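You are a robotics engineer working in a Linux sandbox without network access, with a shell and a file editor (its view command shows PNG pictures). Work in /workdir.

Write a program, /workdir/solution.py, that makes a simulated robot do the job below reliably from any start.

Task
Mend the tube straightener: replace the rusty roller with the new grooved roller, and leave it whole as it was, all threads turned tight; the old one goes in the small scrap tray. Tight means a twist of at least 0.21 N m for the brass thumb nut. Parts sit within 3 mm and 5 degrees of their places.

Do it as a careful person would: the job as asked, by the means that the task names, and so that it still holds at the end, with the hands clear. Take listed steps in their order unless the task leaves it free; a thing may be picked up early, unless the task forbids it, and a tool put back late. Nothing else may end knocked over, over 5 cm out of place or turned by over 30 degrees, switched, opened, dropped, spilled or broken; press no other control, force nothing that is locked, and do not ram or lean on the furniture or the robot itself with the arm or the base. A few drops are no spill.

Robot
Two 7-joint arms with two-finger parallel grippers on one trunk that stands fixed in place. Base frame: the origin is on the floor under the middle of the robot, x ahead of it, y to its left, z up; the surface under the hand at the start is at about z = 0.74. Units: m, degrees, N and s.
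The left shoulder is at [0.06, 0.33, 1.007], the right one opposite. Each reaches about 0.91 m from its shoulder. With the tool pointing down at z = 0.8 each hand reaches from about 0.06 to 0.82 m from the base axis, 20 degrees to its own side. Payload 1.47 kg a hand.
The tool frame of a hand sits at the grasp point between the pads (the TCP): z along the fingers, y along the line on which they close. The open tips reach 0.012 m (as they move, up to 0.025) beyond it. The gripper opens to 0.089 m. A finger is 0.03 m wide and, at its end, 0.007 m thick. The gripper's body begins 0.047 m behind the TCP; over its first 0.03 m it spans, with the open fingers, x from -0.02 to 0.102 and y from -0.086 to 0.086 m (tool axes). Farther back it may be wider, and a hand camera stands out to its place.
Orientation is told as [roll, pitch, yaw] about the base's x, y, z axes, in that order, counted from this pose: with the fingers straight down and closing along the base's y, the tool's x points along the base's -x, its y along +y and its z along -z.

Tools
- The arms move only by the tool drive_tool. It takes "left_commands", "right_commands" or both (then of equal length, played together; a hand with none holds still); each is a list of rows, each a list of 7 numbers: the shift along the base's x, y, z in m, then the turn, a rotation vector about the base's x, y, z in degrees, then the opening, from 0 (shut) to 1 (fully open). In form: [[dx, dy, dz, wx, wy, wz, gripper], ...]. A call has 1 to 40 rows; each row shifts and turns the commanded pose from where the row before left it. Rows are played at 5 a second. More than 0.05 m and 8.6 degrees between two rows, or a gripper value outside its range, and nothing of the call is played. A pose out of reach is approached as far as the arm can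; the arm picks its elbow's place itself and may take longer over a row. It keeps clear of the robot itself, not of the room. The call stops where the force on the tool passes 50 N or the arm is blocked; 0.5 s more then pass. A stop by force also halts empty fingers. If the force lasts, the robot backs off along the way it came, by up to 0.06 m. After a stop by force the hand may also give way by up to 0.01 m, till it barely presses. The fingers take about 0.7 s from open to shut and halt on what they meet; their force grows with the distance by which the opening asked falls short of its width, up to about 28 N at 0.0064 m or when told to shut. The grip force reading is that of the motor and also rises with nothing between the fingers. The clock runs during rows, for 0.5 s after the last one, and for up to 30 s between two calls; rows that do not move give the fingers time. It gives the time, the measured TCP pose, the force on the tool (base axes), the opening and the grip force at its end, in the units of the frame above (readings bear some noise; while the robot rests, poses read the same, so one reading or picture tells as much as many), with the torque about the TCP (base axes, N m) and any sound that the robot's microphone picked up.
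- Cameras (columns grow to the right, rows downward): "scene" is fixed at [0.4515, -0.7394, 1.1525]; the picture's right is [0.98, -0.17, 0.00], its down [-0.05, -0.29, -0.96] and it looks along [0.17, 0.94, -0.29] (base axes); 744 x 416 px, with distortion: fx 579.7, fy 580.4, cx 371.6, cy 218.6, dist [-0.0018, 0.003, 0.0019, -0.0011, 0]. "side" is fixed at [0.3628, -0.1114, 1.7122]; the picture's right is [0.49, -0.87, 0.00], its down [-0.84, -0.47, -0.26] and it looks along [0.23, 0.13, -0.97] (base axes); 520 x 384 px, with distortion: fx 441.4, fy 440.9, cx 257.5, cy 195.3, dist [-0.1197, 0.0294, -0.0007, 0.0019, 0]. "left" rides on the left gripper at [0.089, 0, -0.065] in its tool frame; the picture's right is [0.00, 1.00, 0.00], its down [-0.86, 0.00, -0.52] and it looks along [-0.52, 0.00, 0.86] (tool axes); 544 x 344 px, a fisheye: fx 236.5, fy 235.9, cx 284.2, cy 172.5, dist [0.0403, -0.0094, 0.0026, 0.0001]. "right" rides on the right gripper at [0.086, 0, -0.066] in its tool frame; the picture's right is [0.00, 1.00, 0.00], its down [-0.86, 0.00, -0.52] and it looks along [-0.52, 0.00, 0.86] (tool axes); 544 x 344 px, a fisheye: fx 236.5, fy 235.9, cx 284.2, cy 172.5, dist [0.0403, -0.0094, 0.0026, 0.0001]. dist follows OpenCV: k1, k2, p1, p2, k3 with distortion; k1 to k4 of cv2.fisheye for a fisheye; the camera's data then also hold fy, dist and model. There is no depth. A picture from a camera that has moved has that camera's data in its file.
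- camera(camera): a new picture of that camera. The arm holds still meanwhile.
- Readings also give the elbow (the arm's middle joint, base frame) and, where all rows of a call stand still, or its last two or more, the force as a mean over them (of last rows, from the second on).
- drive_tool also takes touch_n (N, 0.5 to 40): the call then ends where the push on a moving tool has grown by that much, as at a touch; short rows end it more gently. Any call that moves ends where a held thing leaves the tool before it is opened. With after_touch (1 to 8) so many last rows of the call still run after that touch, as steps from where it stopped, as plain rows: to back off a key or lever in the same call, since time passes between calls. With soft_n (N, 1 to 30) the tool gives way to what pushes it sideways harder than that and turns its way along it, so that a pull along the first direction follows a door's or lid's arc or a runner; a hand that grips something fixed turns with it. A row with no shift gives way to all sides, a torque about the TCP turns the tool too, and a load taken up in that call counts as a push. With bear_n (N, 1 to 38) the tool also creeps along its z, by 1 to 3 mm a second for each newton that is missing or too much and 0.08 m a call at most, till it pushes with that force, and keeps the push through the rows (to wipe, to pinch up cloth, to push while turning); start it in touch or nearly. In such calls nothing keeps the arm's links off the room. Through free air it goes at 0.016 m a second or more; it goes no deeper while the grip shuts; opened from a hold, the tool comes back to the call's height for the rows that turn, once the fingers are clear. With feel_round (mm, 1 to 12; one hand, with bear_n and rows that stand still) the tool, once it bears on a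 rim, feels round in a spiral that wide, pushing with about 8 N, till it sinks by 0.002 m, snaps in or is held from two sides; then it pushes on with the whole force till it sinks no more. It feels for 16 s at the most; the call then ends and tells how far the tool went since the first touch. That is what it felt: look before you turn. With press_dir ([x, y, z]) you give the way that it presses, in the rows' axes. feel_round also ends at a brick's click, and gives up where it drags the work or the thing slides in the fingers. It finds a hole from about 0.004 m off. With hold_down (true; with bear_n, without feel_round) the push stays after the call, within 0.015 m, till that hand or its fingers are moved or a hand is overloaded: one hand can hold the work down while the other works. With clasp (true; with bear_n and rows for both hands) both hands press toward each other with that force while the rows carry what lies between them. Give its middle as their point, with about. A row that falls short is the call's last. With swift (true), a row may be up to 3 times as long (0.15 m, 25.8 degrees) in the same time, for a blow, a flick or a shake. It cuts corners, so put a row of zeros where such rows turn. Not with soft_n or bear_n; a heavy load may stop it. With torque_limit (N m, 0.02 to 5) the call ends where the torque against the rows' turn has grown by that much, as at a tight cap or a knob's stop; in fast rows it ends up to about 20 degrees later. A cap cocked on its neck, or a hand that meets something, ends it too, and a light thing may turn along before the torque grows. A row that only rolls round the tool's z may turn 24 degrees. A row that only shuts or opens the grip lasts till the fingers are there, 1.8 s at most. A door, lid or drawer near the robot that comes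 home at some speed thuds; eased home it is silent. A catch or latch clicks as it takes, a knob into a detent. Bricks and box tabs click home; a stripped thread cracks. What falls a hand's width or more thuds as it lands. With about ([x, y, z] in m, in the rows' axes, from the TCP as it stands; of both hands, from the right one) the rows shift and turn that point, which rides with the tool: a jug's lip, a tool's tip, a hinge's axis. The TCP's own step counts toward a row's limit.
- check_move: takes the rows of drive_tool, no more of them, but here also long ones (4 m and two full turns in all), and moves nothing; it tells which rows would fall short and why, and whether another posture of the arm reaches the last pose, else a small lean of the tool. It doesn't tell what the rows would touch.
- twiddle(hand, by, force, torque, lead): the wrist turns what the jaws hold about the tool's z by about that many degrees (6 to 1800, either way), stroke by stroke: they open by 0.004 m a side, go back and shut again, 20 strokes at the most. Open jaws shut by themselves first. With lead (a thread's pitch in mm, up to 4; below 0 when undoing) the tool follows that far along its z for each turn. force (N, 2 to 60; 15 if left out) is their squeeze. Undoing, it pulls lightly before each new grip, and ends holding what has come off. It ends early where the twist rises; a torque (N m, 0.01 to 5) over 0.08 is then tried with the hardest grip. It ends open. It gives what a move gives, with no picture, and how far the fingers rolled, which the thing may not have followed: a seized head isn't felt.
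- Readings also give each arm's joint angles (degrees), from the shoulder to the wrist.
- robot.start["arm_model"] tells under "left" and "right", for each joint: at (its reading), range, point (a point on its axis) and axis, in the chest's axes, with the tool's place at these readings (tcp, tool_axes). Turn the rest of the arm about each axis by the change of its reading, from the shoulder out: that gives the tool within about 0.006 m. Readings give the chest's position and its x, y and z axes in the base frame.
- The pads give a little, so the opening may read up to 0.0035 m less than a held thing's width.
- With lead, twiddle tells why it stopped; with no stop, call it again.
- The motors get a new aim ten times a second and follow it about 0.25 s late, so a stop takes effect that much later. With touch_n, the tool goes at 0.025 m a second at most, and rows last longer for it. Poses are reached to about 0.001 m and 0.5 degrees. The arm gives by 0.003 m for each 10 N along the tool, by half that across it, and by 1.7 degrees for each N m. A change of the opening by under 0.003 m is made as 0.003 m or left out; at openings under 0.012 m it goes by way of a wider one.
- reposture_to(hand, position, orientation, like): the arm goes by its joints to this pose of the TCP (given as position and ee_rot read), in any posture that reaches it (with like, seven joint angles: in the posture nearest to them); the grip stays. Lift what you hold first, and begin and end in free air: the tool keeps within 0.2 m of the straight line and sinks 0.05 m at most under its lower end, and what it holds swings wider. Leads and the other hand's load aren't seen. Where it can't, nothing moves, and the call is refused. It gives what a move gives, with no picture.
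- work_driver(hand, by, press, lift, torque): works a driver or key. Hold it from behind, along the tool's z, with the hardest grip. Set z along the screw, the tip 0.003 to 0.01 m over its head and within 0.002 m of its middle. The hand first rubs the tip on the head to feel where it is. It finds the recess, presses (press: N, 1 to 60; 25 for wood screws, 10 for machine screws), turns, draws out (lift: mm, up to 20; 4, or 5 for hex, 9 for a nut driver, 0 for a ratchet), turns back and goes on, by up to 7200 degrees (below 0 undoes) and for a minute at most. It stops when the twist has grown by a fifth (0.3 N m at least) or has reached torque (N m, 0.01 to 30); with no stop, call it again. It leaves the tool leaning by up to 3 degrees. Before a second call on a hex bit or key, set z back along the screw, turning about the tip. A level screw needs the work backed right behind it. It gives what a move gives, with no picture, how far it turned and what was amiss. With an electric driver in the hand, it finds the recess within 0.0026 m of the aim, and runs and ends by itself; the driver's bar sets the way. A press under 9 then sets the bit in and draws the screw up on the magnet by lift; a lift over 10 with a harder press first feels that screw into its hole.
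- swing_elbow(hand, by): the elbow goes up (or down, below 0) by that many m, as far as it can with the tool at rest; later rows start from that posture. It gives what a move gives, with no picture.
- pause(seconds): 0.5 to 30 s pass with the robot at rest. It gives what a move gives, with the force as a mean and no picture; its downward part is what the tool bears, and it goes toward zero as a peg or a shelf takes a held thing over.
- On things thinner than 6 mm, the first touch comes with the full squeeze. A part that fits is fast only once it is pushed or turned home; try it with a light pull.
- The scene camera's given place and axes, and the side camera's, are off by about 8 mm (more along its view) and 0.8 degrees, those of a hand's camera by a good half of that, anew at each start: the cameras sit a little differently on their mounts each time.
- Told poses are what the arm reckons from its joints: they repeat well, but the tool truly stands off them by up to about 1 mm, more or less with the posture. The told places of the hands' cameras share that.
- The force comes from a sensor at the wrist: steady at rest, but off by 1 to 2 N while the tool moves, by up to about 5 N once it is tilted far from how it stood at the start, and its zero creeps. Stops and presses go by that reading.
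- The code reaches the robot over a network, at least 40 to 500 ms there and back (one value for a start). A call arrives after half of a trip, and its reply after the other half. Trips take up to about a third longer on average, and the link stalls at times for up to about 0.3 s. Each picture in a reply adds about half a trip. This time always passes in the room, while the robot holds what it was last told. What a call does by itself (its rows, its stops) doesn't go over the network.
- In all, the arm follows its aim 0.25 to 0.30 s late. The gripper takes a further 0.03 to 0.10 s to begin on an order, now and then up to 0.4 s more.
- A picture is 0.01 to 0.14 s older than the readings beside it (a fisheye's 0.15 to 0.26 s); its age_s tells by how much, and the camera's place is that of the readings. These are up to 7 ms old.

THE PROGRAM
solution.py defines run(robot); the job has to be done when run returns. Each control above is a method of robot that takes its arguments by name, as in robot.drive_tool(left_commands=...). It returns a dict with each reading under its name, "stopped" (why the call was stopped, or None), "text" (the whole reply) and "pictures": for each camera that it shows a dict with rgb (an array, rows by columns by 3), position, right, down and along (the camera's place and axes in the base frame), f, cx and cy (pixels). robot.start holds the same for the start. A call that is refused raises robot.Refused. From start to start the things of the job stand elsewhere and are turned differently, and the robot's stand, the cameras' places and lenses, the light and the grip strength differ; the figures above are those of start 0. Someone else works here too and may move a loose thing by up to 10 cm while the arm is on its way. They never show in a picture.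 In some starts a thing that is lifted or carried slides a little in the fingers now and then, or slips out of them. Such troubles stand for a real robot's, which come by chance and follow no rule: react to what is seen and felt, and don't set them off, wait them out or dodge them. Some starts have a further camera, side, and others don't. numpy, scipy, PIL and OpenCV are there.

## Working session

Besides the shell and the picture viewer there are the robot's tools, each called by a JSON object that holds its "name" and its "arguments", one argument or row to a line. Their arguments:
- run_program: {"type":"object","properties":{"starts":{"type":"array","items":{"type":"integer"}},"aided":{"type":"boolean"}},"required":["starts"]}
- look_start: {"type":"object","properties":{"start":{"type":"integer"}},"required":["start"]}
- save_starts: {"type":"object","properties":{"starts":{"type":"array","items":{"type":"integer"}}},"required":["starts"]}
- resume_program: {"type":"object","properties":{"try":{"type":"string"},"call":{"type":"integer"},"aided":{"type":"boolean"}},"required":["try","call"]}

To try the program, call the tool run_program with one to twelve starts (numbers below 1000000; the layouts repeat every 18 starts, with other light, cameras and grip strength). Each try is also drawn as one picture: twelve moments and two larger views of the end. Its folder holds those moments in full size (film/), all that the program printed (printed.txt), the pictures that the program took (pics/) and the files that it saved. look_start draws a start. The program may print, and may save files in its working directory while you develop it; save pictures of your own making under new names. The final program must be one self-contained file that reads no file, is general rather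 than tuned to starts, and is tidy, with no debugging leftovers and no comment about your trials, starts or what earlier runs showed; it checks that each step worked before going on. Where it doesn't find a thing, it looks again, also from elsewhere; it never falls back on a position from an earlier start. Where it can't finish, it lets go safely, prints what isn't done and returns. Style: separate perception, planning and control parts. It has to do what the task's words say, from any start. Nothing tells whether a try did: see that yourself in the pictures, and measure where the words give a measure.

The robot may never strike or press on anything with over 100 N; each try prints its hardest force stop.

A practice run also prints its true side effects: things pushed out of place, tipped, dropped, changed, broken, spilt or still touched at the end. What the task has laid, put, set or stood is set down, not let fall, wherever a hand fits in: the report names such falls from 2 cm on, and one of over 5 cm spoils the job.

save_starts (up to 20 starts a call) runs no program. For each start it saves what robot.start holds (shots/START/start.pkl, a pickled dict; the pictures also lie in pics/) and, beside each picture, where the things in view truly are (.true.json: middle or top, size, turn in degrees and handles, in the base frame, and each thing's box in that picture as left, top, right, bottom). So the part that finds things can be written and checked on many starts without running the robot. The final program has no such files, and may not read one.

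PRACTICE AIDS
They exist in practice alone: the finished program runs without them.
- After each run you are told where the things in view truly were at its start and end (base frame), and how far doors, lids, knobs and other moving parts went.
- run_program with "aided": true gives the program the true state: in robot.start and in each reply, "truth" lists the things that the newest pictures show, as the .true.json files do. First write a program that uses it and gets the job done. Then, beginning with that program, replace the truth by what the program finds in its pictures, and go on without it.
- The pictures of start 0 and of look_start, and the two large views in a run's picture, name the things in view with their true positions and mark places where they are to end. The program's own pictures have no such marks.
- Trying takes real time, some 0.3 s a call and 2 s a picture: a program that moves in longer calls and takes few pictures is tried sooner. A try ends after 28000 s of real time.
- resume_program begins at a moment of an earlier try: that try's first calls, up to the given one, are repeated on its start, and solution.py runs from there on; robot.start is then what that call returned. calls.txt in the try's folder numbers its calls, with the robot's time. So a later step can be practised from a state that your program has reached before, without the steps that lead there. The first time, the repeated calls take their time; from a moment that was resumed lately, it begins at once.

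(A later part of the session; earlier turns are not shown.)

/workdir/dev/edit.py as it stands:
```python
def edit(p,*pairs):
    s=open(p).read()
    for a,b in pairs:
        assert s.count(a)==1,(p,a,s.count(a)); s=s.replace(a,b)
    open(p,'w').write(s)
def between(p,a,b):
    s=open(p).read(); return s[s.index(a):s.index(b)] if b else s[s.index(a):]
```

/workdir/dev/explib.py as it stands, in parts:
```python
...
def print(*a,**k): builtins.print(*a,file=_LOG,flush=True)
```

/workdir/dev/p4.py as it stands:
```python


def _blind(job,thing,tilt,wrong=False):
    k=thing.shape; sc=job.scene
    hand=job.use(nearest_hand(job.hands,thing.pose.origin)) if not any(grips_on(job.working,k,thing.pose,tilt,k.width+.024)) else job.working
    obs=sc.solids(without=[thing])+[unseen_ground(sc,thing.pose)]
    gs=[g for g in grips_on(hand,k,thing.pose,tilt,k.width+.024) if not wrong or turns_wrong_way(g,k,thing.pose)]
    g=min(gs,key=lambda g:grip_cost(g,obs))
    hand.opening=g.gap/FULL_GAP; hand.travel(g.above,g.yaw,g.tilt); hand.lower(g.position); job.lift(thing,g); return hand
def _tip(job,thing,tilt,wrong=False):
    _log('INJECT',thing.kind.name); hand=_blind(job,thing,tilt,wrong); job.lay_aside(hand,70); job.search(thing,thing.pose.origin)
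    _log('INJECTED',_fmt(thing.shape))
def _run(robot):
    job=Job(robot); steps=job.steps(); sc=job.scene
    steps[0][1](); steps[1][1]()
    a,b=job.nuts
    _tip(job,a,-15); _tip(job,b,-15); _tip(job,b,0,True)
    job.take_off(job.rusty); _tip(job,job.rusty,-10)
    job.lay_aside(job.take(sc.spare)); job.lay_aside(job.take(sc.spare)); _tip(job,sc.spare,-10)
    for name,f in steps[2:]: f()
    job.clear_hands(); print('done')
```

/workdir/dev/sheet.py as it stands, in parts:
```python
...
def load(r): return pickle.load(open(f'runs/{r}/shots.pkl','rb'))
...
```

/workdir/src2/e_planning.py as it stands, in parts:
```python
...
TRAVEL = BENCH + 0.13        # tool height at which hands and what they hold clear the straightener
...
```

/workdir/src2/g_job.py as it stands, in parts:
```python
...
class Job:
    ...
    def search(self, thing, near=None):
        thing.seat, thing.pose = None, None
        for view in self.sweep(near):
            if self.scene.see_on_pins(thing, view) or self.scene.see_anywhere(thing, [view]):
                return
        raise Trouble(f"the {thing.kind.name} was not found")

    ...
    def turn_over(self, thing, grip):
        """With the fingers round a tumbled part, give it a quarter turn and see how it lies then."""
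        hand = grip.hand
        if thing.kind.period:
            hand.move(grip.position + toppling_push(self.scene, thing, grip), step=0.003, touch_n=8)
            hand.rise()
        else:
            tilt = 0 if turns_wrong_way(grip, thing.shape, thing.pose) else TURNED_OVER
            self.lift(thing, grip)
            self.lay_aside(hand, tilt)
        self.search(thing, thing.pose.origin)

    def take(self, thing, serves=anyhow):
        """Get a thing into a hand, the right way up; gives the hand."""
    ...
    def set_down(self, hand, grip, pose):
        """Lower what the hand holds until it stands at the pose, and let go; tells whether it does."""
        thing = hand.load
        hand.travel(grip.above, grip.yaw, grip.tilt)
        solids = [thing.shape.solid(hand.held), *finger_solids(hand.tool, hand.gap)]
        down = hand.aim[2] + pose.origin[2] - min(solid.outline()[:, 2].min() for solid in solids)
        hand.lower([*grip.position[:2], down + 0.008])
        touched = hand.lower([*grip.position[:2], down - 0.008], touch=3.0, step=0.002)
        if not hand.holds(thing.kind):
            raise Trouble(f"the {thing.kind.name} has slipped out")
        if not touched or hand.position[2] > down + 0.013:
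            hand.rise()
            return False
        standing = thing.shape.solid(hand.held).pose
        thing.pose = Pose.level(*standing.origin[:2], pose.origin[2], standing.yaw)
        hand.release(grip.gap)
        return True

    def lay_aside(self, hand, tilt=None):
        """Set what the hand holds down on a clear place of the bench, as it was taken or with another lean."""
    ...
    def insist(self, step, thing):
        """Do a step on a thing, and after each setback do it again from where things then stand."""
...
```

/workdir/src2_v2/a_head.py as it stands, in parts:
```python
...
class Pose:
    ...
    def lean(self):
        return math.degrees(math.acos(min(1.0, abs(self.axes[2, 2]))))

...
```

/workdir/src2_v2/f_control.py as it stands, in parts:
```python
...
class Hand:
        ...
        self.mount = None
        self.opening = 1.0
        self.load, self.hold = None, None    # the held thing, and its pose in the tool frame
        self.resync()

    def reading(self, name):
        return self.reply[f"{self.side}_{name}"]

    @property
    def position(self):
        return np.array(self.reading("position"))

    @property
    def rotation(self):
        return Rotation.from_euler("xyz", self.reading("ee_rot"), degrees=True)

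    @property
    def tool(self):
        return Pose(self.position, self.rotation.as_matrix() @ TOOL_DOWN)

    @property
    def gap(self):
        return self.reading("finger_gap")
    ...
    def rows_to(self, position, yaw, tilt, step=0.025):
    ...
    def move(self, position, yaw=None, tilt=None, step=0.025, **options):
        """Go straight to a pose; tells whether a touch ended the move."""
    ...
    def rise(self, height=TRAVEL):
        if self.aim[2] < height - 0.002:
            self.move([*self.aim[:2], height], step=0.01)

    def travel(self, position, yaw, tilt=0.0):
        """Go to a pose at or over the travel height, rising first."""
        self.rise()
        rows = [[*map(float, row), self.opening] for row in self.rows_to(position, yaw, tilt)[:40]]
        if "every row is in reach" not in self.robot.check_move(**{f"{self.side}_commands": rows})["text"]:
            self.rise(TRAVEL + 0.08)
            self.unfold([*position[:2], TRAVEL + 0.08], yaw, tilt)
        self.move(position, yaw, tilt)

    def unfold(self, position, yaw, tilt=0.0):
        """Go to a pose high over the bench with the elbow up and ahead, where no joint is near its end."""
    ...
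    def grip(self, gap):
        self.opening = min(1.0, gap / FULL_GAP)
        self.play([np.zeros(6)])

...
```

{"name": "run_program", "arguments": {
  "starts": [69,70,71,74],
  "aided": true
}}

```text
start 69: the program ran to its end; ended at 1645 s after 605 calls; force stops 0; side effects: none; picture: runs/022_start69/film.png
truly, at the start (base frame, m): grooved roller middle [0.613, 0.098, 0.783], turned -90.0 degrees; grooved roller middle [0.71, -0.151, 0.752], turned -78.0 degrees; grooved roller middle [0.614, -0.046, 0.783], turned -90.0 degrees; grooved roller middle [0.662, 0.062, 0.783], turned -90.0 degrees; grooved roller middle [0.663, -0.01, 0.783], turned -90.0 degrees; long tie bar middle [0.613, 0.026, 0.801], turned -90.0 degrees; short tie bar middle [0.662, 0.026, 0.801], turned -90.0 degrees; brass thumb nut middle [0.613, 0.098, 0.813], turned -90.0 degrees; brass thumb nut middle [0.614, -0.046, 0.813], turned -90.0 degrees; brass thumb nut middle [0.662, 0.062, 0.813], turned -90.0 degrees; brass thumb nut middle [0.663, -0.01, 0.813], turned -90.0 degrees; rusty roller middle [0.613, 0.026, 0.783], turned -90.0 degrees; strt scrap top [0.631, 0.291, 0.744], turned -99.0 degrees; small scrap tray middle [0.631, 0.291, 0.758], turned -99.0 degrees
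truly, at the end (base frame, m): grooved roller middle [0.613, 0.098, 0.783], turned -90.0 degrees; grooved roller middle [0.614, 0.026, 0.783], turned -101.0 degrees; grooved roller middle [0.614, -0.046, 0.783], turned -90.0 degrees; grooved roller middle [0.662, 0.062, 0.783], turned -90.0 degrees; grooved roller middle [0.663, -0.01, 0.783], turned -90.0 degrees; long tie bar middle [0.614, 0.027, 0.801], turned -90.0 degrees; short tie bar middle [0.662, 0.026, 0.801], turned -90.0 degrees; brass thumb nut middle [0.613, 0.098, 0.813], turned 73.0 degrees; brass thumb nut middle [0.614, -0.046, 0.813], turned 6.0 degrees; brass thumb nut middle [0.662, 0.062, 0.813], turned -100.0 degrees; brass thumb nut middle [0.663, -0.01, 0.813], turned -101.0 degrees; rusty roller middle [0.629, 0.291, 0.756], turned 42.0 degrees; strt scrap top [0.631, 0.291, 0.744], turned -99.0 degrees; small scrap tray middle [0.631, 0.291, 0.758], turned -99.0 degrees
done

start 70: the program ran to its end; ended at 563 s after 294 calls; force stops 0; side effects: none; picture: runs/022_start70/film.png
truly, at the start (base frame, m): grooved roller middle [0.613, 0.048, 0.783], turned -90.0 degrees; grooved roller middle [0.767, 0.023, 0.752], turned -133.0 degrees; grooved roller middle [0.614, -0.096, 0.783], turned -90.0 degrees; grooved roller middle [0.662, 0.012, 0.783], turned -90.0 degrees; grooved roller middle [0.663, -0.06, 0.783], turned -90.0 degrees; long tie bar middle [0.614, -0.024, 0.801], turned -90.0 degrees; short tie bar middle [0.663, -0.024, 0.801], turned -90.0 degrees; brass thumb nut middle [0.613, 0.048, 0.813], turned -90.0 degrees; brass thumb nut middle [0.614, -0.096, 0.813], turned -90.0 degrees; brass thumb nut middle [0.662, 0.012, 0.813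], turned -90.0 degrees; brass thumb nut middle [0.663, -0.06, 0.813], turned -90.0 degrees; rusty roller middle [0.614, -0.024, 0.783], turned -90.0 degrees; strt scrap top [0.63, 0.226, 0.744], turned -93.0 degrees; small scrap tray middle [0.63, 0.226, 0.758], turned -93.0 degrees
truly, at the end (base frame, m): grooved roller middle [0.613, 0.048, 0.783], turned -90.0 degrees; grooved roller middle [0.763, 0.095, 0.752], turned -133.0 degrees; grooved roller middle [0.614, -0.096, 0.783], turned -90.0 degrees; grooved roller middle [0.662, 0.012, 0.783], turned -90.0 degrees; grooved roller middle [0.663, -0.06, 0.783], turned -90.0 degrees; long tie bar middle [0.507, 0.116, 0.745], turned -90.0 degrees; short tie bar middle [0.663, -0.024, 0.801], turned -90.0 degrees; brass thumb nut middle [0.509, -0.144, 0.747], turned -125.0 degrees; brass thumb nut middle [0.508, -0.055, 0.755], turned -151.0 degrees; brass thumb nut middle [0.662, 0.012, 0.813], turned -90.0 degrees; brass thumb nut middle [0.663, -0.06, 0.813], turned -90.0 degrees; rusty roller middle [0.625, -0.244, 0.763], turned 0.0 degrees; strt scrap top [0.63, 0.226, 0.744], turned -93.0 degrees; leaflet middle [0.956, -0.022, 0.873], turned -82.0 degrees; small scrap tray middle [0.63, 0.226, 0.758], turned -93.0 degrees
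FAILED Trouble('the fingers missed the new roller')

start 71: the program ran to its end; ended at 1539 s after 609 calls; force stops 0; side effects: none; picture: runs/022_start71/film.png
truly, at the start (base frame, m): grooved roller middle [0.564, -0.002, 0.783], turned -90.0 degrees; grooved roller middle [0.629, -0.329, 0.752], turned -22.0 degrees; grooved roller middle [0.564, -0.146, 0.783], turned -90.0 degrees; grooved roller middle [0.613, -0.038, 0.783], turned -90.0 degrees; grooved roller middle [0.613, -0.11, 0.783], turned -90.0 degrees; long tie bar middle [0.564, -0.074, 0.801], turned -90.0 degrees; short tie bar middle [0.613, -0.074, 0.801], turned -90.0 degrees; brass thumb nut middle [0.564, -0.002, 0.813], turned -90.0 degrees; brass thumb nut middle [0.564, -0.146, 0.813], turned -90.0 degrees; brass thumb nut middle [0.613, -0.038, 0.813], turned -90.0 degrees; brass thumb nut middle [0.613, -0.11, 0.813], turned -90.0 degrees; rusty roller middle [0.564, -0.074, 0.783], turned -90.0 degrees; strt scrap top [0.64, 0.159, 0.744], turned -102.0 degrees; small scrap tray middle [0.64, 0.159, 0.758], turned -102.0 degrees
truly, at the end (base frame, m): grooved roller middle [0.564, -0.002, 0.783], turned -90.0 degrees; grooved roller middle [0.564, -0.074, 0.783], turned 168.0 degrees; grooved roller middle [0.564, -0.146, 0.783], turned -90.0 degrees; grooved roller middle [0.613, -0.038, 0.783], turned -90.0 degrees; grooved roller middle [0.613, -0.11, 0.783], turned -90.0 degrees; long tie bar middle [0.563, -0.074, 0.801], turned -90.0 degrees; short tie bar middle [0.613, -0.074, 0.801], turned -90.0 degrees; brass thumb nut middle [0.564, -0.002, 0.813], turned -131.0 degrees; brass thumb nut middle [0.564, -0.146, 0.813], turned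 -141.0 degrees; brass thumb nut middle [0.613, -0.038, 0.813], turned -101.0 degrees; brass thumb nut middle [0.613, -0.11, 0.813], turned -102.0 degrees; rusty roller middle [0.64, 0.161, 0.756], turned -58.0 degrees; strt scrap top [0.64, 0.159, 0.744], turned -102.0 degrees
done

start 74: the program ran to its end; ended at 467 s after 248 calls; force stops 0; side effects: strt nut0 is still touched; picture: runs/022_start74/film.png
truly, at the start (base frame, m): grooved roller middle [0.613, 0.098, 0.783], turned -90.0 degrees; grooved roller middle [0.756, -0.192, 0.752], turned 26.0 degrees; grooved roller middle [0.614, -0.046, 0.783], turned -90.0 degrees; grooved roller middle [0.662, 0.062, 0.783], turned -90.0 degrees; grooved roller middle [0.663, -0.01, 0.783], turned -90.0 degrees; long tie bar middle [0.613, 0.026, 0.801], turned -90.0 degrees; short tie bar middle [0.662, 0.026, 0.801], turned -90.0 degrees; brass thumb nut middle [0.613, 0.098, 0.813], turned -90.0 degrees; brass thumb nut middle [0.614, -0.046, 0.813], turned -90.0 degrees; brass thumb nut middle [0.662, 0.062, 0.813], turned -90.0 degrees; brass thumb nut middle [0.663, -0.01, 0.813], turned -90.0 degrees; rusty roller middle [0.613, 0.026, 0.783], turned -90.0 degrees; strt scrap top [0.654, 0.321, 0.744], turned -98.0 degrees; small scrap tray middle [0.654, 0.321, 0.758], turned -98.0 degrees
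truly, at the end (base frame, m): grooved roller middle [0.613, 0.098, 0.783], turned -90.0 degrees; grooved roller middle [0.756, -0.192, 0.752], turned 26.0 degrees; grooved roller middle [0.614, -0.046, 0.783], turned -90.0 degrees; grooved roller middle [0.662, 0.062, 0.783], turned -90.0 degrees; grooved roller middle [0.663, -0.01, 0.783], turned -90.0 degrees; long tie bar middle [0.509, 0.187, 0.745], turned -90.0 degrees; short tie bar middle [0.662, 0.026, 0.801], turned -90.0 degrees; brass thumb nut middle [0.511, -0.067, 0.768], turned 34.0 degrees; brass thumb nut middle [0.515, 0.018, 0.755], turned -150.0 degrees; brass thumb nut middle [0.662, 0.062, 0.813], turned -90.0 degrees; brass thumb nut middle [0.663, -0.01, 0.813], turned -90.0 degrees; rusty roller middle [0.613, 0.026, 0.783], turned -90.0 degrees; strt scrap top [0.654, 0.321, 0.744], turned -98.0 degrees; small scrap tray middle [0.654, 0.321, 0.758], turned -98.0 degrees; leaflet middle [0.947, 0.021, 0.873], turned -97.0 degrees
FAILED Trouble('the right hand was stopped: stopped in row 5 (right hand): the arm was blocked; the commanded pose is now the measured one')
```

```bash
cd /workdir; for s in 70 74; do echo == $s; cut -c1-230 runs/022_start$s/log.txt | grep -v "0.12,0.12" | grep -v '^  File\|^    [a-z^~]' | tail -32; done
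```

```text
== 70
    #279 t530 r n9 {'touch_n': 3.0} p [0.6281, -0.254, 0.7693] e [0.7, 69.9, -89.4] F [1.5, 1.8, -0.2] Mz 0.25 gap 0.0452 gf 27.8 q [-49, 67, 46, 92, 28, 60, -126] stopped in row 8 (right hand): TOUCH 
    #280 t531 r n1  p [0.6281, -0.254, 0.7693] e [0.7, 69.9, -89.4] F [1.3, 1.9, -0.2] Mz 0.22 gap 0.0576 gf 0.0 q [-49, 67, 46, 92, 28, 60, -126]  
    #281 t534 r n11  p [0.6279, -0.2532, 0.8708] e [-0.7, 70.0, -90.7] F [1.5, 1.7, -0.4] Mz 0.24 gap 0.0576 gf 0.1 q [-53, 56, 52, 96, 31, 64, -119]  
  < set_down True
> search rusty roller [0.6284 -0.2381 0.7400]
  #283 t537 r n10  p [0.6284, -0.2418, 0.9192] e [-0.1, 0.0, -90.1] F [0.1, 0.5, -0.1] Mz 0.01 gap 0.0887 gf 0.1 q [-18, 26, 32, 95, -15, 64, -72]  
  * look 285 rusty[0.625, -0.244, 0.763]/90
  = see_on_pins rusty roller view285 -> False None
  = find rusty roller view285 (0.62,0,0.3,0.56) -> (0.7144,<0.6246 -0.2440 0.7400 y0.4 l0.0>,rusty roller/h46/0)
INJECTED rusty roller/h46/0
> take new roller
  > approach new roller f
    = plan_pick -> Grip(left [0.7622 0.0269 0.7709] y150 t30 g0.070)
    #286 t547 r n15  p [0.3295, -0.4005, 1.0276] e [0.0, -0.1, -29.9] F [0.6, 0.1, 0.2] Mz 0.01 gap 0.0887 gf 0.0 q [-25, -41, 7, 141, 5, 79, -170]  
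    #287 t551 l n0 {'position': [0.54, 0.15000000000000002, 0.9868999999999999], 'orientation': [0.0, 0.0, 45.00000000000001], 'like': [5.5560452195834635, 15, 15, 100, 0, 70, -114.44395478041653]} p [0.5403, 0.1494, 0.9868] e [0.
    #289 t555 l n15  p [0.7621, 0.027, 0.8699] e [-0.2, 29.5, 149.7] F [-0.3, -0.3, -0.1] Mz 0.01 gap 0.07 gf 0.1 q [25, 47, -3, 77, 11, 28, -15]  
    * look 291 grooved[0.767, 0.023, 0.752]/0
    = find new roller view291 (0.7674,0.02386,0.015,0.015) 0 () -> (0.814,<0.7661 0.0240 0.7400 y-0.0 l0.0>,new roller/h24/0)
    #292 t557 l n1  p [0.7608, 0.0271, 0.8698] e [-0.2, 29.6, 149.6] F [-0.2, -0.2, 0.4] Mz 0.0 gap 0.07 gf 0.1 q [25, 46, -3, 77, 11, 28, -15]  
    #293 t562 l n20 {'touch_n': 5.0} p [0.761, 0.0263, 0.7707] e [-0.2, 29.6, 149.6] F [-0.1, 0.0, 0.4] Mz -0.01 gap 0.07 gf 0.1 q [24, 56, -1, 76, 12, 18, -17]  
  < approach Grip(left [0.7610 0.0270 0.7709] y150 t30 g0.070)
  > lift new roller Grip(left [0.7610 0.0270 0.7709] y150 t30 g0.070)
    #294 t563 l n1  p [0.7608, 0.0265, 0.7697] e [-0.2, 29.6, 149.6] F [-0.1, -0.1, 0.3] Mz -0.01 gap 0.0 gf 20.8 q [24, 57, -1, 76, 12, 18, -17]  
  ! lift Trouble('the fingers missed the new roller')
! take Trouble('the fingers missed the new roller')
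Traceback (most recent call last):
<run_path>.Trouble: the fingers missed the new roller

== 74
  #235 t430 r n0 {'position': [0.54, -0.14990000000000003, 0.9871000000000001], 'orientation': [0.0, 0.0, -45.00000000000001], 'like': [5.5560452195834635, 15, 15, 100, 0, 70, -114.44395478041653]} p [0.5398, -0.1514, 0.9876] e [0
  #237 t432 r n6  p [0.5169, -0.1218, 0.9196] e [0.1, -0.2, -90.2] F [0.2, -0.1, 0.1] Mz -0.01 gap 0.0888 gf 0.0 q [10, 9, 15, 114, -3, 57, -63]  
  * look 239 brass[0.515, -0.12, 0.755]/90
  = see_on_pins thumb nut view239 -> False None
  = find thumb nut view239 (0.62,0,0.3,0.56) -> (0.5412,<0.5127 -0.1186 0.7400 y-134.4 l0.0>,thumb nut/h30/0)
INJECTED thumb nut/h30/0
INJECT thumb nut
#241 t445 r n18  p [0.513, -0.118, 0.8686] e [0.1, -0.1, 135.3] F [-0.1, 0.1, 0.1] Mz -0.01 gap 0.054 gf 0.0 q [21, 13, 4, 118, -1, 49, 70]  
#242 t450 r n20 {'touch_n': 5.0} p [0.5128, -0.1179, 0.769] e [0.1, -0.1, 135.5] F [0.1, -0.3, 0.2] Mz -0.01 gap 0.054 gf 0.0 q [22, 24, 4, 122, -2, 35, 71]  
> lift thumb nut Grip(right [0.5127 -0.1186 0.7698] y-224 t0 g0.054)
  #243 t451 r n1  p [0.5129, -0.1177, 0.7691] e [0.0, -0.1, 135.5] F [-0.1, -0.1, 0.2] Mz -0.01 gap 0.0295 gf 27.9 q [22, 24, 4, 122, -2, 35, 71]  
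  #244 t454 r n11  p [0.5129, -0.1182, 0.8695] e [0.1, -0.1, 135.5] F [0.1, -0.1, -0.6] Mz -0.01 gap 0.0295 gf 27.6 q [21, 12, 4, 118, -1, 49, 70]  
> lay_aside right 70
  = plan_place -> (Grip(right [0.5080 -0.0832 0.7676] y-90 t70 g0.042),<0.5079 -0.0719 0.7400 y0.2 l0.0>)
  > set_down right Grip(right [0.5080 -0.0832 0.7676] y-90 t70 g0.042) <0.5079 -0.0719 0.7400 y0.2 l0.0>
    #246 t460 r n20  p [0.509, -0.0821, 0.8692] e [-0.2, 70.1, -89.7] F [2.2, -1.1, -0.1] Mz 0.3 gap 0.0295 gf 28.1 q [0, 50, -1, 102, -100, -74, 30]  
    #247 t465 r n20 {'touch_n': 5.0} p [0.5093, -0.0817, 0.771] e [-0.1, 70.1, -89.8] F [2.2, -1.3, 0.1] Mz 0.3 gap 0.0295 gf 27.7 q [-1, 65, 0, 95, -98, -72, 21]  
    #248 t467 r n9 {'touch_n': 3.0} p [0.5111, -0.0815, 0.7699] e [1.8, 70.1, -88.0] F [2.4, -1.2, 0.1] Mz 0.34 gap 0.0295 gf 27.8 q [-1, 65, 0, 94, -98, -72, 21] the right wrist leant on something, up to 49 N | hardest press of b
  ! set_down Trouble('the right hand was stopped: stopped in row 5 (right hand): the arm was blocked; the commanded pose is now the measured one')
! lay_aside Trouble('the right hand was stopped: stopped in row 5 (right hand): the arm was blocked; the commanded pose is now the measured one')
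Traceback (most recent call last):
<run_path>.Trouble: the right hand was stopped: stopped in row 5 (right hand): the arm was blocked; the commanded pose is now the measured one
```

```bash
cd /workdir; for s in 69 71; do echo == $s; sed -n '/INJECT /,$p' runs/022_start$s/log.txt | grep -E "INJECT|turn_over|! |> search|> take |plan_p" | cut -c1-150 | head -70; done
```

```text
== 69
INJECT thumb nut
  = plan_place -> (Grip(left [0.5016 0.0156 0.7656] y120 t70 g0.042),<0.5072 0.0059 0.7400 y0.0 l0.0>)
> search thumb nut [0.5130 -0.0049 0.7400]
INJECTED thumb nut/h30/0
INJECT thumb nut
  = plan_place -> (Grip(right [0.5072 -0.1054 0.7656] y-90 t70 g0.042),<0.5072 -0.0941 0.7400 y0.0 l0.0>)
> search thumb nut [0.5082 -0.0817 0.7400]
INJECTED thumb nut/h30/0
INJECT thumb nut
  = plan_place -> (Grip(right [0.5072 -0.1054 0.7676] y-90 t70 g0.042),<0.5072 -0.0941 0.7400 y0.0 l0.0>)
> search thumb nut [0.5083 -0.0916 0.7400]
INJECTED thumb nut/h15/-15
  > take rusty roller
      = plan_pick -> Grip(right [0.6127 0.0259 0.7975] y-180 t0 g0.058)
    = plan_place -> (Grip(right [0.5275 -0.1741 0.7665] y-90 t0 g0.058),<0.5275 -0.1741 0.7400 y-0.2 l0.0>)
INJECT rusty roller
  = plan_place -> (Grip(right [0.5275 -0.1854 0.7651] y-90 t70 g0.058),<0.5275 -0.1741 0.7400 y-0.2 l0.0>)
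> search rusty roller [0.5279 -0.1689 0.7400]
INJECTED rusty roller/h46/0
> take new roller
    = plan_pick -> Grip(right [0.7045 -0.1533 0.7702] y-180 t20 g0.070)
  = plan_place -> (Grip(right [0.6475 -0.1982 0.7702] y-90 t20 g0.058),<0.6475 -0.1941 0.7400 y-0.2 l0.0>)
> take new roller
    = plan_pick -> Grip(right [0.6476 -0.1940 0.7665] y-90 t0 g0.070)
  = plan_place -> (Grip(right [0.6475 -0.1941 0.7665] y-90 t0 g0.058),<0.6475 -0.1941 0.7400 y-0.2 l0.0>)
INJECT new roller
  = plan_place -> (Grip(right [0.6475 -0.2054 0.7651] y-90 t70 g0.058),<0.6475 -0.1941 0.7400 y-0.2 l0.0>)
> search new roller [0.6475 -0.1881 0.7400]
INJECTED new roller/h46/0
      > take rusty roller f
          = plan_pick -> Grip(right [0.5285 -0.1731 0.7735] y-91 t0 g0.070)
        > turn_over rusty roller Grip(right [0.5285 -0.1731 0.7735] y-91 t0 g0.070)
            = plan_place -> (Grip(right [0.5274 -0.1854 0.7721] y-90 t70 g0.058),<0.5275 -0.1741 0.7400 y-0.2 l0.0>)
          > search rusty roller [0.5277 -0.1743 0.7400]
          = plan_place -> (Grip(left [0.6293 0.2905 0.7705] y135 t0 g0.058),<0.6293 0.2905 0.7440 y171.0 l0.0>)
          = plan_place -> (Grip(left [0.6258 0.2926 0.7742] y150 t20 g0.058),<0.6293 0.2905 0.7440 y171.0 l0.0>)
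          = plan_place -> (Grip(left [0.6241 0.2935 0.7749] y150 t30 g0.058),<0.6293 0.2905 0.7440 y171.0 l0.0>)
          = plan_place -> (Grip(left [0.6315 0.2987 0.7742] y75 t45 g0.058),<0.6293 0.2905 0.7440 y171.0 l0.0>)
          = plan_place -> None
          = plan_place -> None
          = plan_place -> (Grip(right [0.6231 0.2551 0.7749] y-105 t30 g0.058),<0.6246 0.2609 0.7440 y171.0 l0.0>)
          = plan_place -> (Grip(right [0.6271 0.2823 0.7742] y-105 t45 g0.058),<0.6293 0.2905 0.7440 y171.0 l0.0>)
          = plan_pick -> Grip(left [0.5253 -0.1780 0.7665] y90 t0 g0.070)
      = plan_place -> (Grip(left [0.6293 0.2905 0.7705] y135 t0 g0.058),<0.6293 0.2905 0.7440 y171.0 l0.0>)
    = plan_place -> (Grip(left [0.6293 0.2905 0.7705] y135 t0 g0.058),<0.6293 0.2905 0.7440 y171.0 l0.0>)
      > take new roller f
          = plan_pick -> Grip(right [0.6407 -0.1934 0.7735] y-91 t0 g0.070)
        > turn_over new roller Grip(right [0.6409 -0.1934 0.7735] y-90 t0 g0.070)
            = plan_place -> (Grip(right [0.5274 -0.1854 0.7721] y-90 t70 g0.058),<0.5275 -0.1741 0.7400 y-0.2 l0.0>)
          > search new roller [0.5279 -0.1753 0.7400]
          = plan_pick -> Grip(right [0.5273 -0.1774 0.7665] y-90 t0 g0.070)
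      = plan_place -> (Grip(right [0.6130 0.0260 0.7975] y-180 t0 g0.058),<0.6130 0.0260 0.7710 y-0.2 l0.0>)
      > take long tie bar f
          = plan_pick -> Grip(right [0.5068 0.1661 0.7672] y-90 t0 g0.048)
      = plan_place -> (Grip(right [0.6132 0.0261 0.8232] y-90 t0 g0.036),<0.6132 0.0261 0.7960 y-0.1 l0.0>)
        > take thumb nut f
            = plan_pick -> Grip(right [0.5059 -0.0050 0.7698] y-61 t0 g0.054)
          > turn_over thumb nut Grip(right [0.5058 -0.0054 0.7698] y-58 t0 g0.054)
              = plan_place -> (Grip(right [0.5278 -0.1857 0.7676] y-90 t70 g0.042),<0.5278 -0.1744 0.7400 y-0.1 l0.0>)
            > search thumb nut [0.5274 -0.1714 0.7400]
            = plan_pick -> Grip(right [0.5278 -0.1769 0.7678] y-90 t0 g0.054)
        = plan_place -> (Grip(right [0.6132 -0.0464 0.8338] y-90 t0 g0.042),<0.6132 -0.0464 0.8060 y-0.1 l0.0>)
      = plan_pick -> Grip(right [0.6130 -0.0462 0.8413] y-90 t0 g0.042)
        > take thumb nut f
            = plan_pick -> Grip(right [0.5070 -0.0923 0.7688] y-90 t-15 g0.054)
          > turn_over thumb nut Grip(right [0.5065 -0.0921 0.7688] y-90 t-15 g0.054)
              = plan_place -> (Grip(right [0.5048 0.0148 0.7636] y-105 t70 g0.042),<0.5077 0.0257 0.7400 y-0.2 l0.0>)
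            > search thumb nut [0.5104 0.0356 0.7400]
            = plan_pick -> Grip(left [0.5033 0.0130 0.7678] y90 t0 g0.054)
        = plan_place -> (Grip(left [0.6135 0.0978 0.8338] y90 t0 g0.042),<0.6135 0.0978 0.8060 y-0.2 l0.0>)
== 71
INJECT thumb nut
  = plan_place -> (Grip(right [0.4558 -0.0847 0.7656] y-105 t70 g0.042),<0.4587 -0.0738 0.7400 y0.1 l0.0>)
> search thumb nut [0.4612 -0.0632 0.7400]
INJECTED thumb nut/h30/0
INJECT thumb nut
  = plan_place -> (Grip(right [0.4558 -0.1647 0.7656] y-105 t70 g0.042),<0.4587 -0.1538 0.7400 y0.1 l0.0>)
> search thumb nut [0.4610 -0.1439 0.7400]
INJECTED thumb nut/h30/0
INJECT thumb nut
  = plan_place -> (Grip(right [0.4587 -0.1851 0.7676] y-90 t70 g0.042),<0.4587 -0.1738 0.7400 y0.1 l0.0>)
> search thumb nut [0.4583 -0.1714 0.7400]
INJECTED thumb nut/h15/-15
  > take rusty roller
      = plan_pick -> Grip(right [0.5642 -0.0738 0.7975] y-180 t0 g0.058)
    = plan_place -> (Grip(right [0.4988 -0.2738 0.7665] y-90 t0 g0.058),<0.4988 -0.2738 0.7400 y0.1 l0.0>)
INJECT rusty roller
  = plan_place -> (Grip(right [0.4988 -0.2851 0.7651] y-90 t70 g0.058),<0.4988 -0.2738 0.7400 y0.1 l0.0>)
> search rusty roller [0.4990 -0.2684 0.7400]
INJECTED rusty roller/h46/0
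> take new roller
    = plan_pick -> Grip(right [0.6301 -0.3305 0.7665] y-30 t0 g0.070)
  = plan_place -> (Grip(right [0.4588 0.2262 0.7665] y-90 t0 g0.058),<0.4588 0.2262 0.7400 y0.1 l0.0>)
> take new roller
    = plan_pick -> Grip(left [0.4601 0.2247 0.7665] y90 t0 g0.070)
  = plan_place -> (Grip(left [0.4588 0.2262 0.7665] y90 t0 g0.058),<0.4588 0.2262 0.7400 y0.1 l0.0>)
INJECT new roller
  = plan_place -> (Grip(left [0.4588 0.2374 0.7651] y90 t70 g0.058),<0.4588 0.2262 0.7400 y0.1 l0.0>)
> search new roller [0.4596 0.2203 0.7400]
INJECTED new roller/h46/0
      > take rusty roller f
          = plan_pick -> Grip(right [0.5025 -0.2735 0.7735] y-90 t0 g0.070)
        > turn_over rusty roller Grip(right [0.5023 -0.2733 0.7735] y-90 t0 g0.070)
            = plan_place -> (Grip(right [0.5188 -0.2851 0.7721] y-90 t70 g0.058),<0.5188 -0.2738 0.7400 y0.1 l0.0>)
          > search rusty roller [0.5187 -0.2748 0.7400]
          = plan_place -> (Grip(left [0.6394 0.1604 0.7705] y30 t0 g0.058),<0.6394 0.1604 0.7440 y167.6 l0.0>)
          = plan_place -> (Grip(left [0.6353 0.1604 0.7742] y180 t20 g0.058),<0.6394 0.1604 0.7440 y167.6 l0.0>)
          = plan_place -> (Grip(left [0.6351 0.1647 0.7749] y135 t30 g0.058),<0.6394 0.1604 0.7440 y167.6 l0.0>)
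          = plan_place -> (Grip(left [0.6334 0.1664 0.7742] y135 t45 g0.058),<0.6394 0.1604 0.7440 y167.6 l0.0>)
          = plan_place -> None
          = plan_place -> (Grip(right [0.6353 0.1604 0.7742] y-180 t20 g0.058),<0.6394 0.1604 0.7440 y167.6 l0.0>)
          = plan_place -> (Grip(right [0.6336 0.1589 0.7749] y-165 t30 g0.058),<0.6394 0.1604 0.7440 y167.6 l0.0>)
          = plan_place -> (Grip(right [0.6351 0.1531 0.7742] y-120 t45 g0.058),<0.6394 0.1604 0.7440 y167.6 l0.0>)
          = plan_pick -> Grip(right [0.5202 -0.2805 0.7702] y-90 t20 g0.070)
      = plan_place -> (Grip(right [0.6353 0.1604 0.7742] y-180 t20 g0.058),<0.6394 0.1604 0.7440 y167.6 l0.0>)
    = plan_place -> (Grip(right [0.6353 0.1604 0.7742] y-180 t20 g0.058),<0.6394 0.1604 0.7440 y167.6 l0.0>)
      > take new roller f
          = plan_pick -> Grip(left [0.4628 0.2262 0.7735] y90 t0 g0.070)
        > turn_over new roller Grip(left [0.4630 0.2263 0.7735] y90 t0 g0.070)
            = plan_place -> (Grip(left [0.4588 0.2374 0.7721] y90 t70 g0.058),<0.4588 0.2262 0.7400 y0.1 l0.0>)
          > search new roller [0.4600 0.2264 0.7400]
          = plan_pick -> Grip(left [0.4603 0.2276 0.7665] y90 t0 g0.070)
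      = plan_place -> (Grip(left [0.5643 -0.0739 0.7975] y180 t0 g0.058),<0.5643 -0.0739 0.7710 y0.1 l0.0>)
      > take long tie bar f
          = plan_pick -> Grip(left [0.4594 0.0869 0.7672] y90 t0 g0.048)
      = plan_place -> (Grip(left [0.5642 -0.0745 0.8232] y90 t0 g0.036),<0.5642 -0.0745 0.7960 y0.2 l0.0>)
        > take thumb nut f
            = plan_pick -> Grip(left [0.4599 -0.0670 0.7698] y74 t0 g0.042)
          > turn_over thumb nut Grip(left [0.4591 -0.0671 0.7698] y77 t0 g0.042)
              = plan_place -> (Grip(left [0.4588 0.0368 0.7676] y90 t70 g0.042),<0.4589 0.0255 0.7400 y0.3 l0.0>)
            > search thumb nut [0.4598 0.0236 0.7400]
            = plan_pick -> Grip(left [0.4597 0.0284 0.7678] y90 t0 g0.054)
        = plan_place -> (Grip(left [0.5647 -0.1466 0.8338] y90 t0 g0.042),<0.5647 -0.1466 0.8060 y0.3 l0.0>)
      = plan_pick -> Grip(right [0.5643 -0.1466 0.8418] y-90 t0 g0.042)
        > take thumb nut f
            = plan_pick -> Grip(right [0.4604 -0.1711 0.7688] y-75 t-15 g0.054)
          > turn_over thumb nut Grip(right [0.4599 -0.1710 0.7688] y-75 t-15 g0.054)
              = plan_place -> (Grip(right [0.4559 -0.0850 0.7636] y-105 t70 g0.042),<0.4589 -0.0741 0.7400 y-0.0 l0.0>)
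            > search thumb nut [0.4620 -0.0633 0.7400]
            = plan_pick -> Grip(right [0.4699 -0.0655 0.7698] y-105 t0 g0.042)
          > turn_over thumb nut Grip(right [0.4695 -0.0658 0.7698] y-104 t0 g0.042)
```

```bash
cd /workdir; cat > dev/t40.py <<'E'
import re,glob,ast,numpy as np
for f in sorted(glob.glob('runs/*/log.txt')):
    Q=[];lean=[]
    for l in open(f):
        m=re.search(r' q (\[[^\]]*\])',l)
        if m: Q.append(ast.literal_eval(m.group(1)))
        if 'leant' in l or 'blocked' in l or 'brush' in l: lean.append(l.strip()[:5]+l.strip()[-110:])
    if not Q: continue
    Q=np.array(Q); print(f.split('/')[1],'q5',Q[:,4].min(),Q[:,4].max(),'q6',Q[:,5].min(),Q[:,5].max(),lean[:1] or '')
E
python dev/t40.py | awk '$6<15 || NF>7'; python - <<'E'
import pickle
s=pickle.load(open('/workdir/shots/0/start.pkl','rb'))
print(s['arm_model']['right'])
E
grep -h "e \[[-0-9.]*, \(69\|70\)" runs/022_start{69,71}/log.txt | grep -v touch_n | awk '{ $2="";print}' | sed 's/F \[.*q /q /' | awk 'NR%3==1' | cut -c1-130
```

```text
022_start70 q5 -34 71 q6 -44 93 
022_start74 q5 -100 134 q6 -74 105 ['#248 o 49 N | hardest press of base, trunk or arm so far: 45 N | stopped in row 5 (right hand): the arm was blocked']
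{'at': [82.24, -28.92, -47.9, 118.0, -21.22, 82.69, -139.03], 'range': [[-175.0, 175.0], [-116.0, 118.0], [-175.0, 175.0], [-3.0, 181.0], [-175.0, 175.0], [-95.0, 178.0], [-175.0, 175.0]], 'point': [[0.06, -0.33, 0.0], [0.06, -0.33, 0.0], [0.0409, -0.4704, 0.2565], [0.0836, -0.4451, 0.2735], [0.3656, -0.2378, 0.3025], [0.3656, -0.2378, 0.3025], [0.4232, -0.1879, 0.2057]], 'axis': [[0.0, 0.0, 1.0], [-0.9908, 0.1351, 0.0], [-0.0653, -0.4791, 0.8753], [-0.5766, 0.7341, 0.3587], [0.7498, 0.6498, -0.1247], [-0.655, 0.7556, -0.0004], [0.0022, 0.0014, -1.0]], 'slides': [False, False, False, False, False, False, False], 'tcp': [0.4235, -0.1877, 0.0559], 'tool_axes': [[-1.0, 0.0009, -0.0022], [0.0009, 1.0, 0.0014], [0.0022, 0.0014, -1.0]]}
#225  l n12 p [0.5029, 0.016, 0.8685] e [-0.4, 70.2, 119.8] q [-20, 18, 46, 137, 134, 39, -168]
#230  l n5 p [0.5015, 0.015, 0.9204] e [-0.5, 70.0, 119.6] q [8, 4, 18, 139, 130, 41, -152]
#247  r n11 p [0.5073, -0.1042, 0.8697] e [0.0, 69.7, -90.3] q [-24, 24, 28, 127, 75, 63, -144]
#262  r n11 p [0.5068, -0.1053, 0.8696] e [-0.4, 70.1, -90.4] q [-33, 26, 38, 127, 71, 59, -143]
#293  r n11 p [0.5279, -0.186, 0.8694] e [0.4, 69.9, -89.5] q [-46, 32, 41, 122, 57, 63, -139]
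#340  r n11 p [0.6475, -0.2049, 0.87] e [0.4, 70.0, -89.5] q [-54, 67, 64, 95, 16, 55, -109]
#358  r n11 p [0.527, -0.1843, 0.8695] e [-0.4, 69.6, -90.7] q [-65, 46, 64, 125, 39, 49, -127]
#405  r n11 p [0.5286, -0.1854, 0.8699] e [-1.0, 70.1, -91.2] q [-34, 28, 28, 121, 63, 69, -141]
#467  r n11 p [0.5275, -0.1852, 0.8706] e [0.7, 70.0, -89.6] q [-61, 41, 58, 124, 46, 53, -132]
#525  r n11 p [0.5051, 0.0143, 0.869] e [-0.2, 69.9, -105.1] q [-27, 31, 55, 129, 106, 33, -158]
#213  r n1 p [0.4558, -0.0846, 0.7637] e [-0.2, 69.8, -105.2] q [-12, 31, 20, 139, 106, 56, -171]
#228  r n1 p [0.456, -0.1646, 0.764] e [-0.1, 69.9, -105.3] q [-19, 29, 14, 140, 93, 62, -169]
#243  r n1 p [0.4584, -0.1853, 0.7638] e [0.6, 70.0, -89.3] q [-26, 35, 17, 130, 69, 65, -160]
#274  r n1 p [0.4994, -0.2848, 0.7691] e [0.2, 70.2, -89.8] q [-50, 45, 31, 118, 46, 66, -148]
#324  l n1 p [0.4599, 0.2371, 0.7688] e [0.7, 69.8, 90.5] q [-14, 34, -2, 127, 68, 78, -161]
#344  r n1 p [0.5188, -0.2852, 0.7643] e [-0.3, 70.2, -90.1] q [-26, 43, 6, 111, 60, 78, -154]
#389  l n1 p [0.46, 0.236, 0.7644] e [-0.1, 70.1, 90.1] q [-12, 35, -5, 126, 70, 78, -163]
#449  l n1 p [0.4594, 0.0368, 0.7636] e [-0.1, 69.9, 90.1] q [-35, 51, 51, 129, 75, 34, -159]
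#510  r n1 p [0.4566, -0.084, 0.7633] e [-0.1, 69.7, -104.9] q [3, 29, 6, 139, 108, 63, -169]
#528  r n1 p [0.4589, -0.1857, 0.764] e [0.6, 70.2, -89.8] q [-13, 34, 3, 129, 74, 72, -162]
```

```bash
cd /workdir; cat > /tmp/e.py <<'E'
exec(open('dev/edit.py').read())
edit('src2/f_control.py',
('''        """Go to a pose at or over the travel height, rising first."""
        self.rise()
        rows = [[*map(float, row), self.opening] for row in self.rows_to(position, yaw, tilt)[:40]]
        if "every row is in reach" not in self.robot.check_move(**{f"{self.side}_commands": rows})["text"]:
            self.rise(TRAVEL + 0.08)
            self.unfold([*position[:2], TRAVEL + 0.08], yaw, tilt)
        self.move(position, yaw, tilt)
''','''        """Go to a pose at or over the travel height, rising first, and end with the wrist the right way round."""
        self.rise()
        rows = [[*map(float, row), self.opening] for row in self.rows_to(position, yaw, tilt)[:40]]
        direct = "every row is in reach" in self.robot.check_move(**{f"{self.side}_commands": rows})["text"]
        if direct:
            self.move(position, yaw, tilt)
        if not direct or self.wrist_flipped:
            self.rise(TRAVEL + 0.08)
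            self.unfold([*position[:2], TRAVEL + 0.08], yaw, tilt)
            self.move(position, yaw, tilt)
'''),
('''    @property
    def held(self):''','''    @property
    def wrist_flipped(self):
        """Whether the wrist is bent backward, so that it would hang below a leaning tool."""
        return self.reading("joint angles")[5] < 0

    @property
    def held(self):'''))
edit('src2/g_job.py',
('''        thing = hand.load
        hand.travel(grip.above, grip.yaw, grip.tilt)
''','''        thing = hand.load
        if abs(grip.tilt - hand.tilt) > 10:      # leaning while turning would flip the wrist
            hand.travel(grip.above, grip.yaw, hand.tilt)
        hand.travel(grip.above, grip.yaw, grip.tilt)
'''),
('''            self.lay_aside(hand, tilt)
        self.search''','''            self.lay_aside(hand, tilt)
            hand.travel(hand.aim, hand.yaw)
        self.search'''))
edit('dev/p4.py',
("job.lay_aside(hand,70); job.search","job.lay_aside(hand,70); hand.travel(hand.aim,hand.yaw); job.search"),
("job.lay_aside(job.take(sc.spare)); job.lay_aside(job.take(sc.spare));","[job.insist(lambda t:job.lay_aside(job.take(t)),sc.spare) for _ in range(2)];"))
E
python /tmp/e.py; ./build.sh dev dev/p4.py
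```

```text
1527 solution.py
```

{"name": "run_program", "arguments": {
  "starts": [74,70,73,77],
  "aided": true
}}

```text
start 74: the program ran to its end; ended at 1521 s after 668 calls; force stops 0; side effects: none; picture: runs/023_start74/film.png
truly, at the start (base frame, m): grooved roller middle [0.613, 0.098, 0.783], turned -90.0 degrees; grooved roller middle [0.756, -0.192, 0.752], turned 26.0 degrees; grooved roller middle [0.614, -0.046, 0.783], turned -90.0 degrees; grooved roller middle [0.662, 0.062, 0.783], turned -90.0 degrees; grooved roller middle [0.663, -0.01, 0.783], turned -90.0 degrees; long tie bar middle [0.613, 0.026, 0.801], turned -90.0 degrees; short tie bar middle [0.662, 0.026, 0.801], turned -90.0 degrees; brass thumb nut middle [0.613, 0.098, 0.813], turned -90.0 degrees; brass thumb nut middle [0.614, -0.046, 0.813], turned -90.0 degrees; brass thumb nut middle [0.662, 0.062, 0.813], turned -90.0 degrees; brass thumb nut middle [0.663, -0.01, 0.813], turned -90.0 degrees; rusty roller middle [0.613, 0.026, 0.783], turned -90.0 degrees; strt scrap top [0.654, 0.321, 0.744], turned -98.0 degrees; small scrap tray middle [0.654, 0.321, 0.758], turned -98.0 degrees
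truly, at the end (base frame, m): grooved roller middle [0.613, 0.098, 0.783], turned -90.0 degrees; grooved roller middle [0.614, 0.026, 0.783], turned 169.0 degrees; grooved roller middle [0.614, -0.046, 0.783], turned -90.0 degrees; grooved roller middle [0.662, 0.062, 0.783], turned -90.0 degrees; grooved roller middle [0.663, -0.01, 0.783], turned -90.0 degrees; long tie bar middle [0.614, 0.026, 0.801], turned -90.0 degrees; short tie bar middle [0.662, 0.026, 0.801], turned -90.0 degrees; brass thumb nut middle [0.613, 0.098, 0.813], turned -22.0 degrees; brass thumb nut middle [0.614, -0.046, 0.813], turned 176.0 degrees; brass thumb nut middle [0.662, 0.062, 0.813], turned -100.0 degrees; brass thumb nut middle [0.663, -0.01, 0.813], turned -102.0 degrees; rusty roller middle [0.653, 0.324, 0.756], turned 114.0 degrees; strt scrap top [0.654, 0.321, 0.744], turned -98.0 degrees; small scrap tray middle [0.654, 0.321, 0.758], turned -98.0 degrees
done

start 70: the program ran to its end; ended at 1523 s after 683 calls; force stops 0; side effects: none; picture: runs/023_start70/film.png
truly, at the start (base frame, m): grooved roller middle [0.613, 0.048, 0.783], turned -90.0 degrees; grooved roller middle [0.767, 0.023, 0.752], turned -133.0 degrees; grooved roller middle [0.614, -0.096, 0.783], turned -90.0 degrees; grooved roller middle [0.662, 0.012, 0.783], turned -90.0 degrees; grooved roller middle [0.663, -0.06, 0.783], turned -90.0 degrees; long tie bar middle [0.614, -0.024, 0.801], turned -90.0 degrees; short tie bar middle [0.663, -0.024, 0.801], turned -90.0 degrees; brass thumb nut middle [0.613, 0.048, 0.813], turned -90.0 degrees; brass thumb nut middle [0.614, -0.096, 0.813], turned -90.0 degrees; brass thumb nut middle [0.662, 0.012, 0.813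], turned -90.0 degrees; brass thumb nut middle [0.663, -0.06, 0.813], turned -90.0 degrees; rusty roller middle [0.614, -0.024, 0.783], turned -90.0 degrees; strt scrap top [0.63, 0.226, 0.744], turned -93.0 degrees; small scrap tray middle [0.63, 0.226, 0.758], turned -93.0 degrees
truly, at the end (base frame, m): grooved roller middle [0.613, 0.048, 0.783], turned -90.0 degrees; grooved roller middle [0.614, -0.024, 0.783], turned 102.0 degrees; grooved roller middle [0.614, -0.096, 0.783], turned -90.0 degrees; grooved roller middle [0.662, 0.012, 0.783], turned -90.0 degrees; grooved roller middle [0.663, -0.06, 0.783], turned -90.0 degrees; long tie bar middle [0.614, -0.024, 0.801], turned -90.0 degrees; short tie bar middle [0.663, -0.024, 0.801], turned -90.0 degrees; brass thumb nut middle [0.613, 0.048, 0.813], turned 113.0 degrees; brass thumb nut middle [0.614, -0.096, 0.813], turned -160.0 degrees; brass thumb nut middle [0.662, 0.012, 0.813], turned -100.0 degrees; brass thumb nut middle [0.663, -0.06, 0.813], turned -102.0 degrees; rusty roller middle [0.632, 0.228, 0.756], turned -76.0 degrees; strt scrap top [0.63, 0.226, 0.744], turned -93.0 degrees; small scrap tray middle [0.63, 0.226, 0.758], turned -93.0 degrees
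Trying again: the fingers missed the new roller
done

start 73: the program ran to its end; ended at 475 s after 254 calls; force stops 0; side effects: none; picture: runs/023_start73/film.png
truly, at the start (base frame, m): grooved roller middle [0.564, -0.052, 0.783], turned -90.0 degrees; grooved roller middle [0.48, -0.353, 0.752], turned -167.0 degrees; grooved roller middle [0.564, -0.196, 0.783], turned -90.0 degrees; grooved roller middle [0.613, -0.088, 0.783], turned -90.0 degrees; grooved roller middle [0.613, -0.16, 0.783], turned -90.0 degrees; long tie bar middle [0.564, -0.124, 0.801], turned -90.0 degrees; short tie bar middle [0.613, -0.124, 0.801], turned -90.0 degrees; brass thumb nut middle [0.564, -0.052, 0.813], turned -90.0 degrees; brass thumb nut middle [0.564, -0.196, 0.813], turned -90.0 degrees; brass thumb nut middle [0.613, -0.088, 0.813], turned -90.0 degrees; brass thumb nut middle [0.613, -0.16, 0.813], turned -90.0 degrees; rusty roller middle [0.564, -0.124, 0.783], turned -90.0 degrees; strt scrap top [0.705, 0.113, 0.744], turned -98.0 degrees; small scrap tray middle [0.705, 0.113, 0.758], turned -98.0 degrees
truly, at the end (base frame, m): grooved roller middle [0.564, -0.052, 0.783], turned -90.0 degrees; grooved roller middle [0.48, -0.353, 0.752], turned -167.0 degrees; grooved roller middle [0.564, -0.196, 0.783], turned -90.0 degrees; grooved roller middle [0.613, -0.088, 0.783], turned -90.0 degrees; grooved roller middle [0.613, -0.16, 0.783], turned -90.0 degrees; long tie bar middle [0.458, 0.036, 0.745], turned -90.0 degrees; short tie bar middle [0.613, -0.124, 0.801], turned -90.0 degrees; brass thumb nut middle [0.673, -0.476, 0.755], turned 20.0 degrees; brass thumb nut middle [0.462, -0.113, 0.755], turned 150.0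 degrees; brass thumb nut middle [0.613, -0.088, 0.813], turned -90.0 degrees; brass thumb nut middle [0.613, -0.16, 0.813], turned -90.0 degrees; rusty roller middle [0.564, -0.124, 0.783], turned -90.0 degrees; strt scrap top [0.705, 0.113, 0.744], turned -98.0 degrees; leaflet middle [0.841, -0.254, 0.873], turned -92.0 degrees
FAILED Trouble('the right hand was stopped: stopped in row 8 (right hand): the held thing left the tool; the commanded pose is now the measured one')

start 77: the program ran to its end; ended at 455 s after 257 calls; force stops 0; side effects: none; picture: runs/023_start77/film.png
truly, at the start (base frame, m): grooved roller middle [0.613, 0.098, 0.783], turned -90.0 degrees; grooved roller middle [0.59, -0.162, 0.752], turned -157.0 degrees; grooved roller middle [0.614, -0.046, 0.783], turned -90.0 degrees; grooved roller middle [0.662, 0.062, 0.783], turned -90.0 degrees; grooved roller middle [0.663, -0.01, 0.783], turned -90.0 degrees; long tie bar middle [0.613, 0.026, 0.801], turned -90.0 degrees; short tie bar middle [0.662, 0.026, 0.801], turned -90.0 degrees; brass thumb nut middle [0.613, 0.098, 0.813], turned -90.0 degrees; brass thumb nut middle [0.614, -0.046, 0.813], turned -90.0 degrees; brass thumb nut middle [0.662, 0.062, 0.813], turned -90.0 degrees; brass thumb nut middle [0.663, -0.01, 0.813], turned -90.0 degrees; rusty roller middle [0.613, 0.026, 0.783], turned -90.0 degrees; strt scrap top [0.692, 0.3, 0.744], turned -57.0 degrees
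truly, at the end (base frame, m): grooved roller middle [0.613, 0.098, 0.783], turned -90.0 degrees; grooved roller middle [0.59, -0.162, 0.752], turned -157.0 degrees; grooved roller middle [0.614, -0.046, 0.783], turned -90.0 degrees; grooved roller middle [0.662, 0.062, 0.783], turned -90.0 degrees; grooved roller middle [0.663, -0.01, 0.783], turned -90.0 degrees; long tie bar middle [0.51, 0.186, 0.745], turned -90.0 degrees; short tie bar middle [0.662, 0.026, 0.801], turned -90.0 degrees; brass thumb nut middle [0.568, -0.136, 0.755], turned 63.0 degrees; brass thumb nut middle [0.516, 0.018, 0.755], turned -150.0 degrees; brass thumb nut middle [0.662, 0.062, 0.813], turned -90.0 degrees; brass thumb nut middle [0.663, -0.01, 0.813], turned -90.0 degrees; rusty roller middle [0.613, 0.026, 0.783], turned -90.0 degrees; strt scrap top [0.692, 0.3, 0.744], turned -57.0 degrees; leaflet middle [0.932, -0.081, 0.873], turned -83.0 degrees
FAILED Trouble('the right hand was stopped: stopped in row 6 (right hand): the held thing left the tool; the commanded pose is now the measured one')
```

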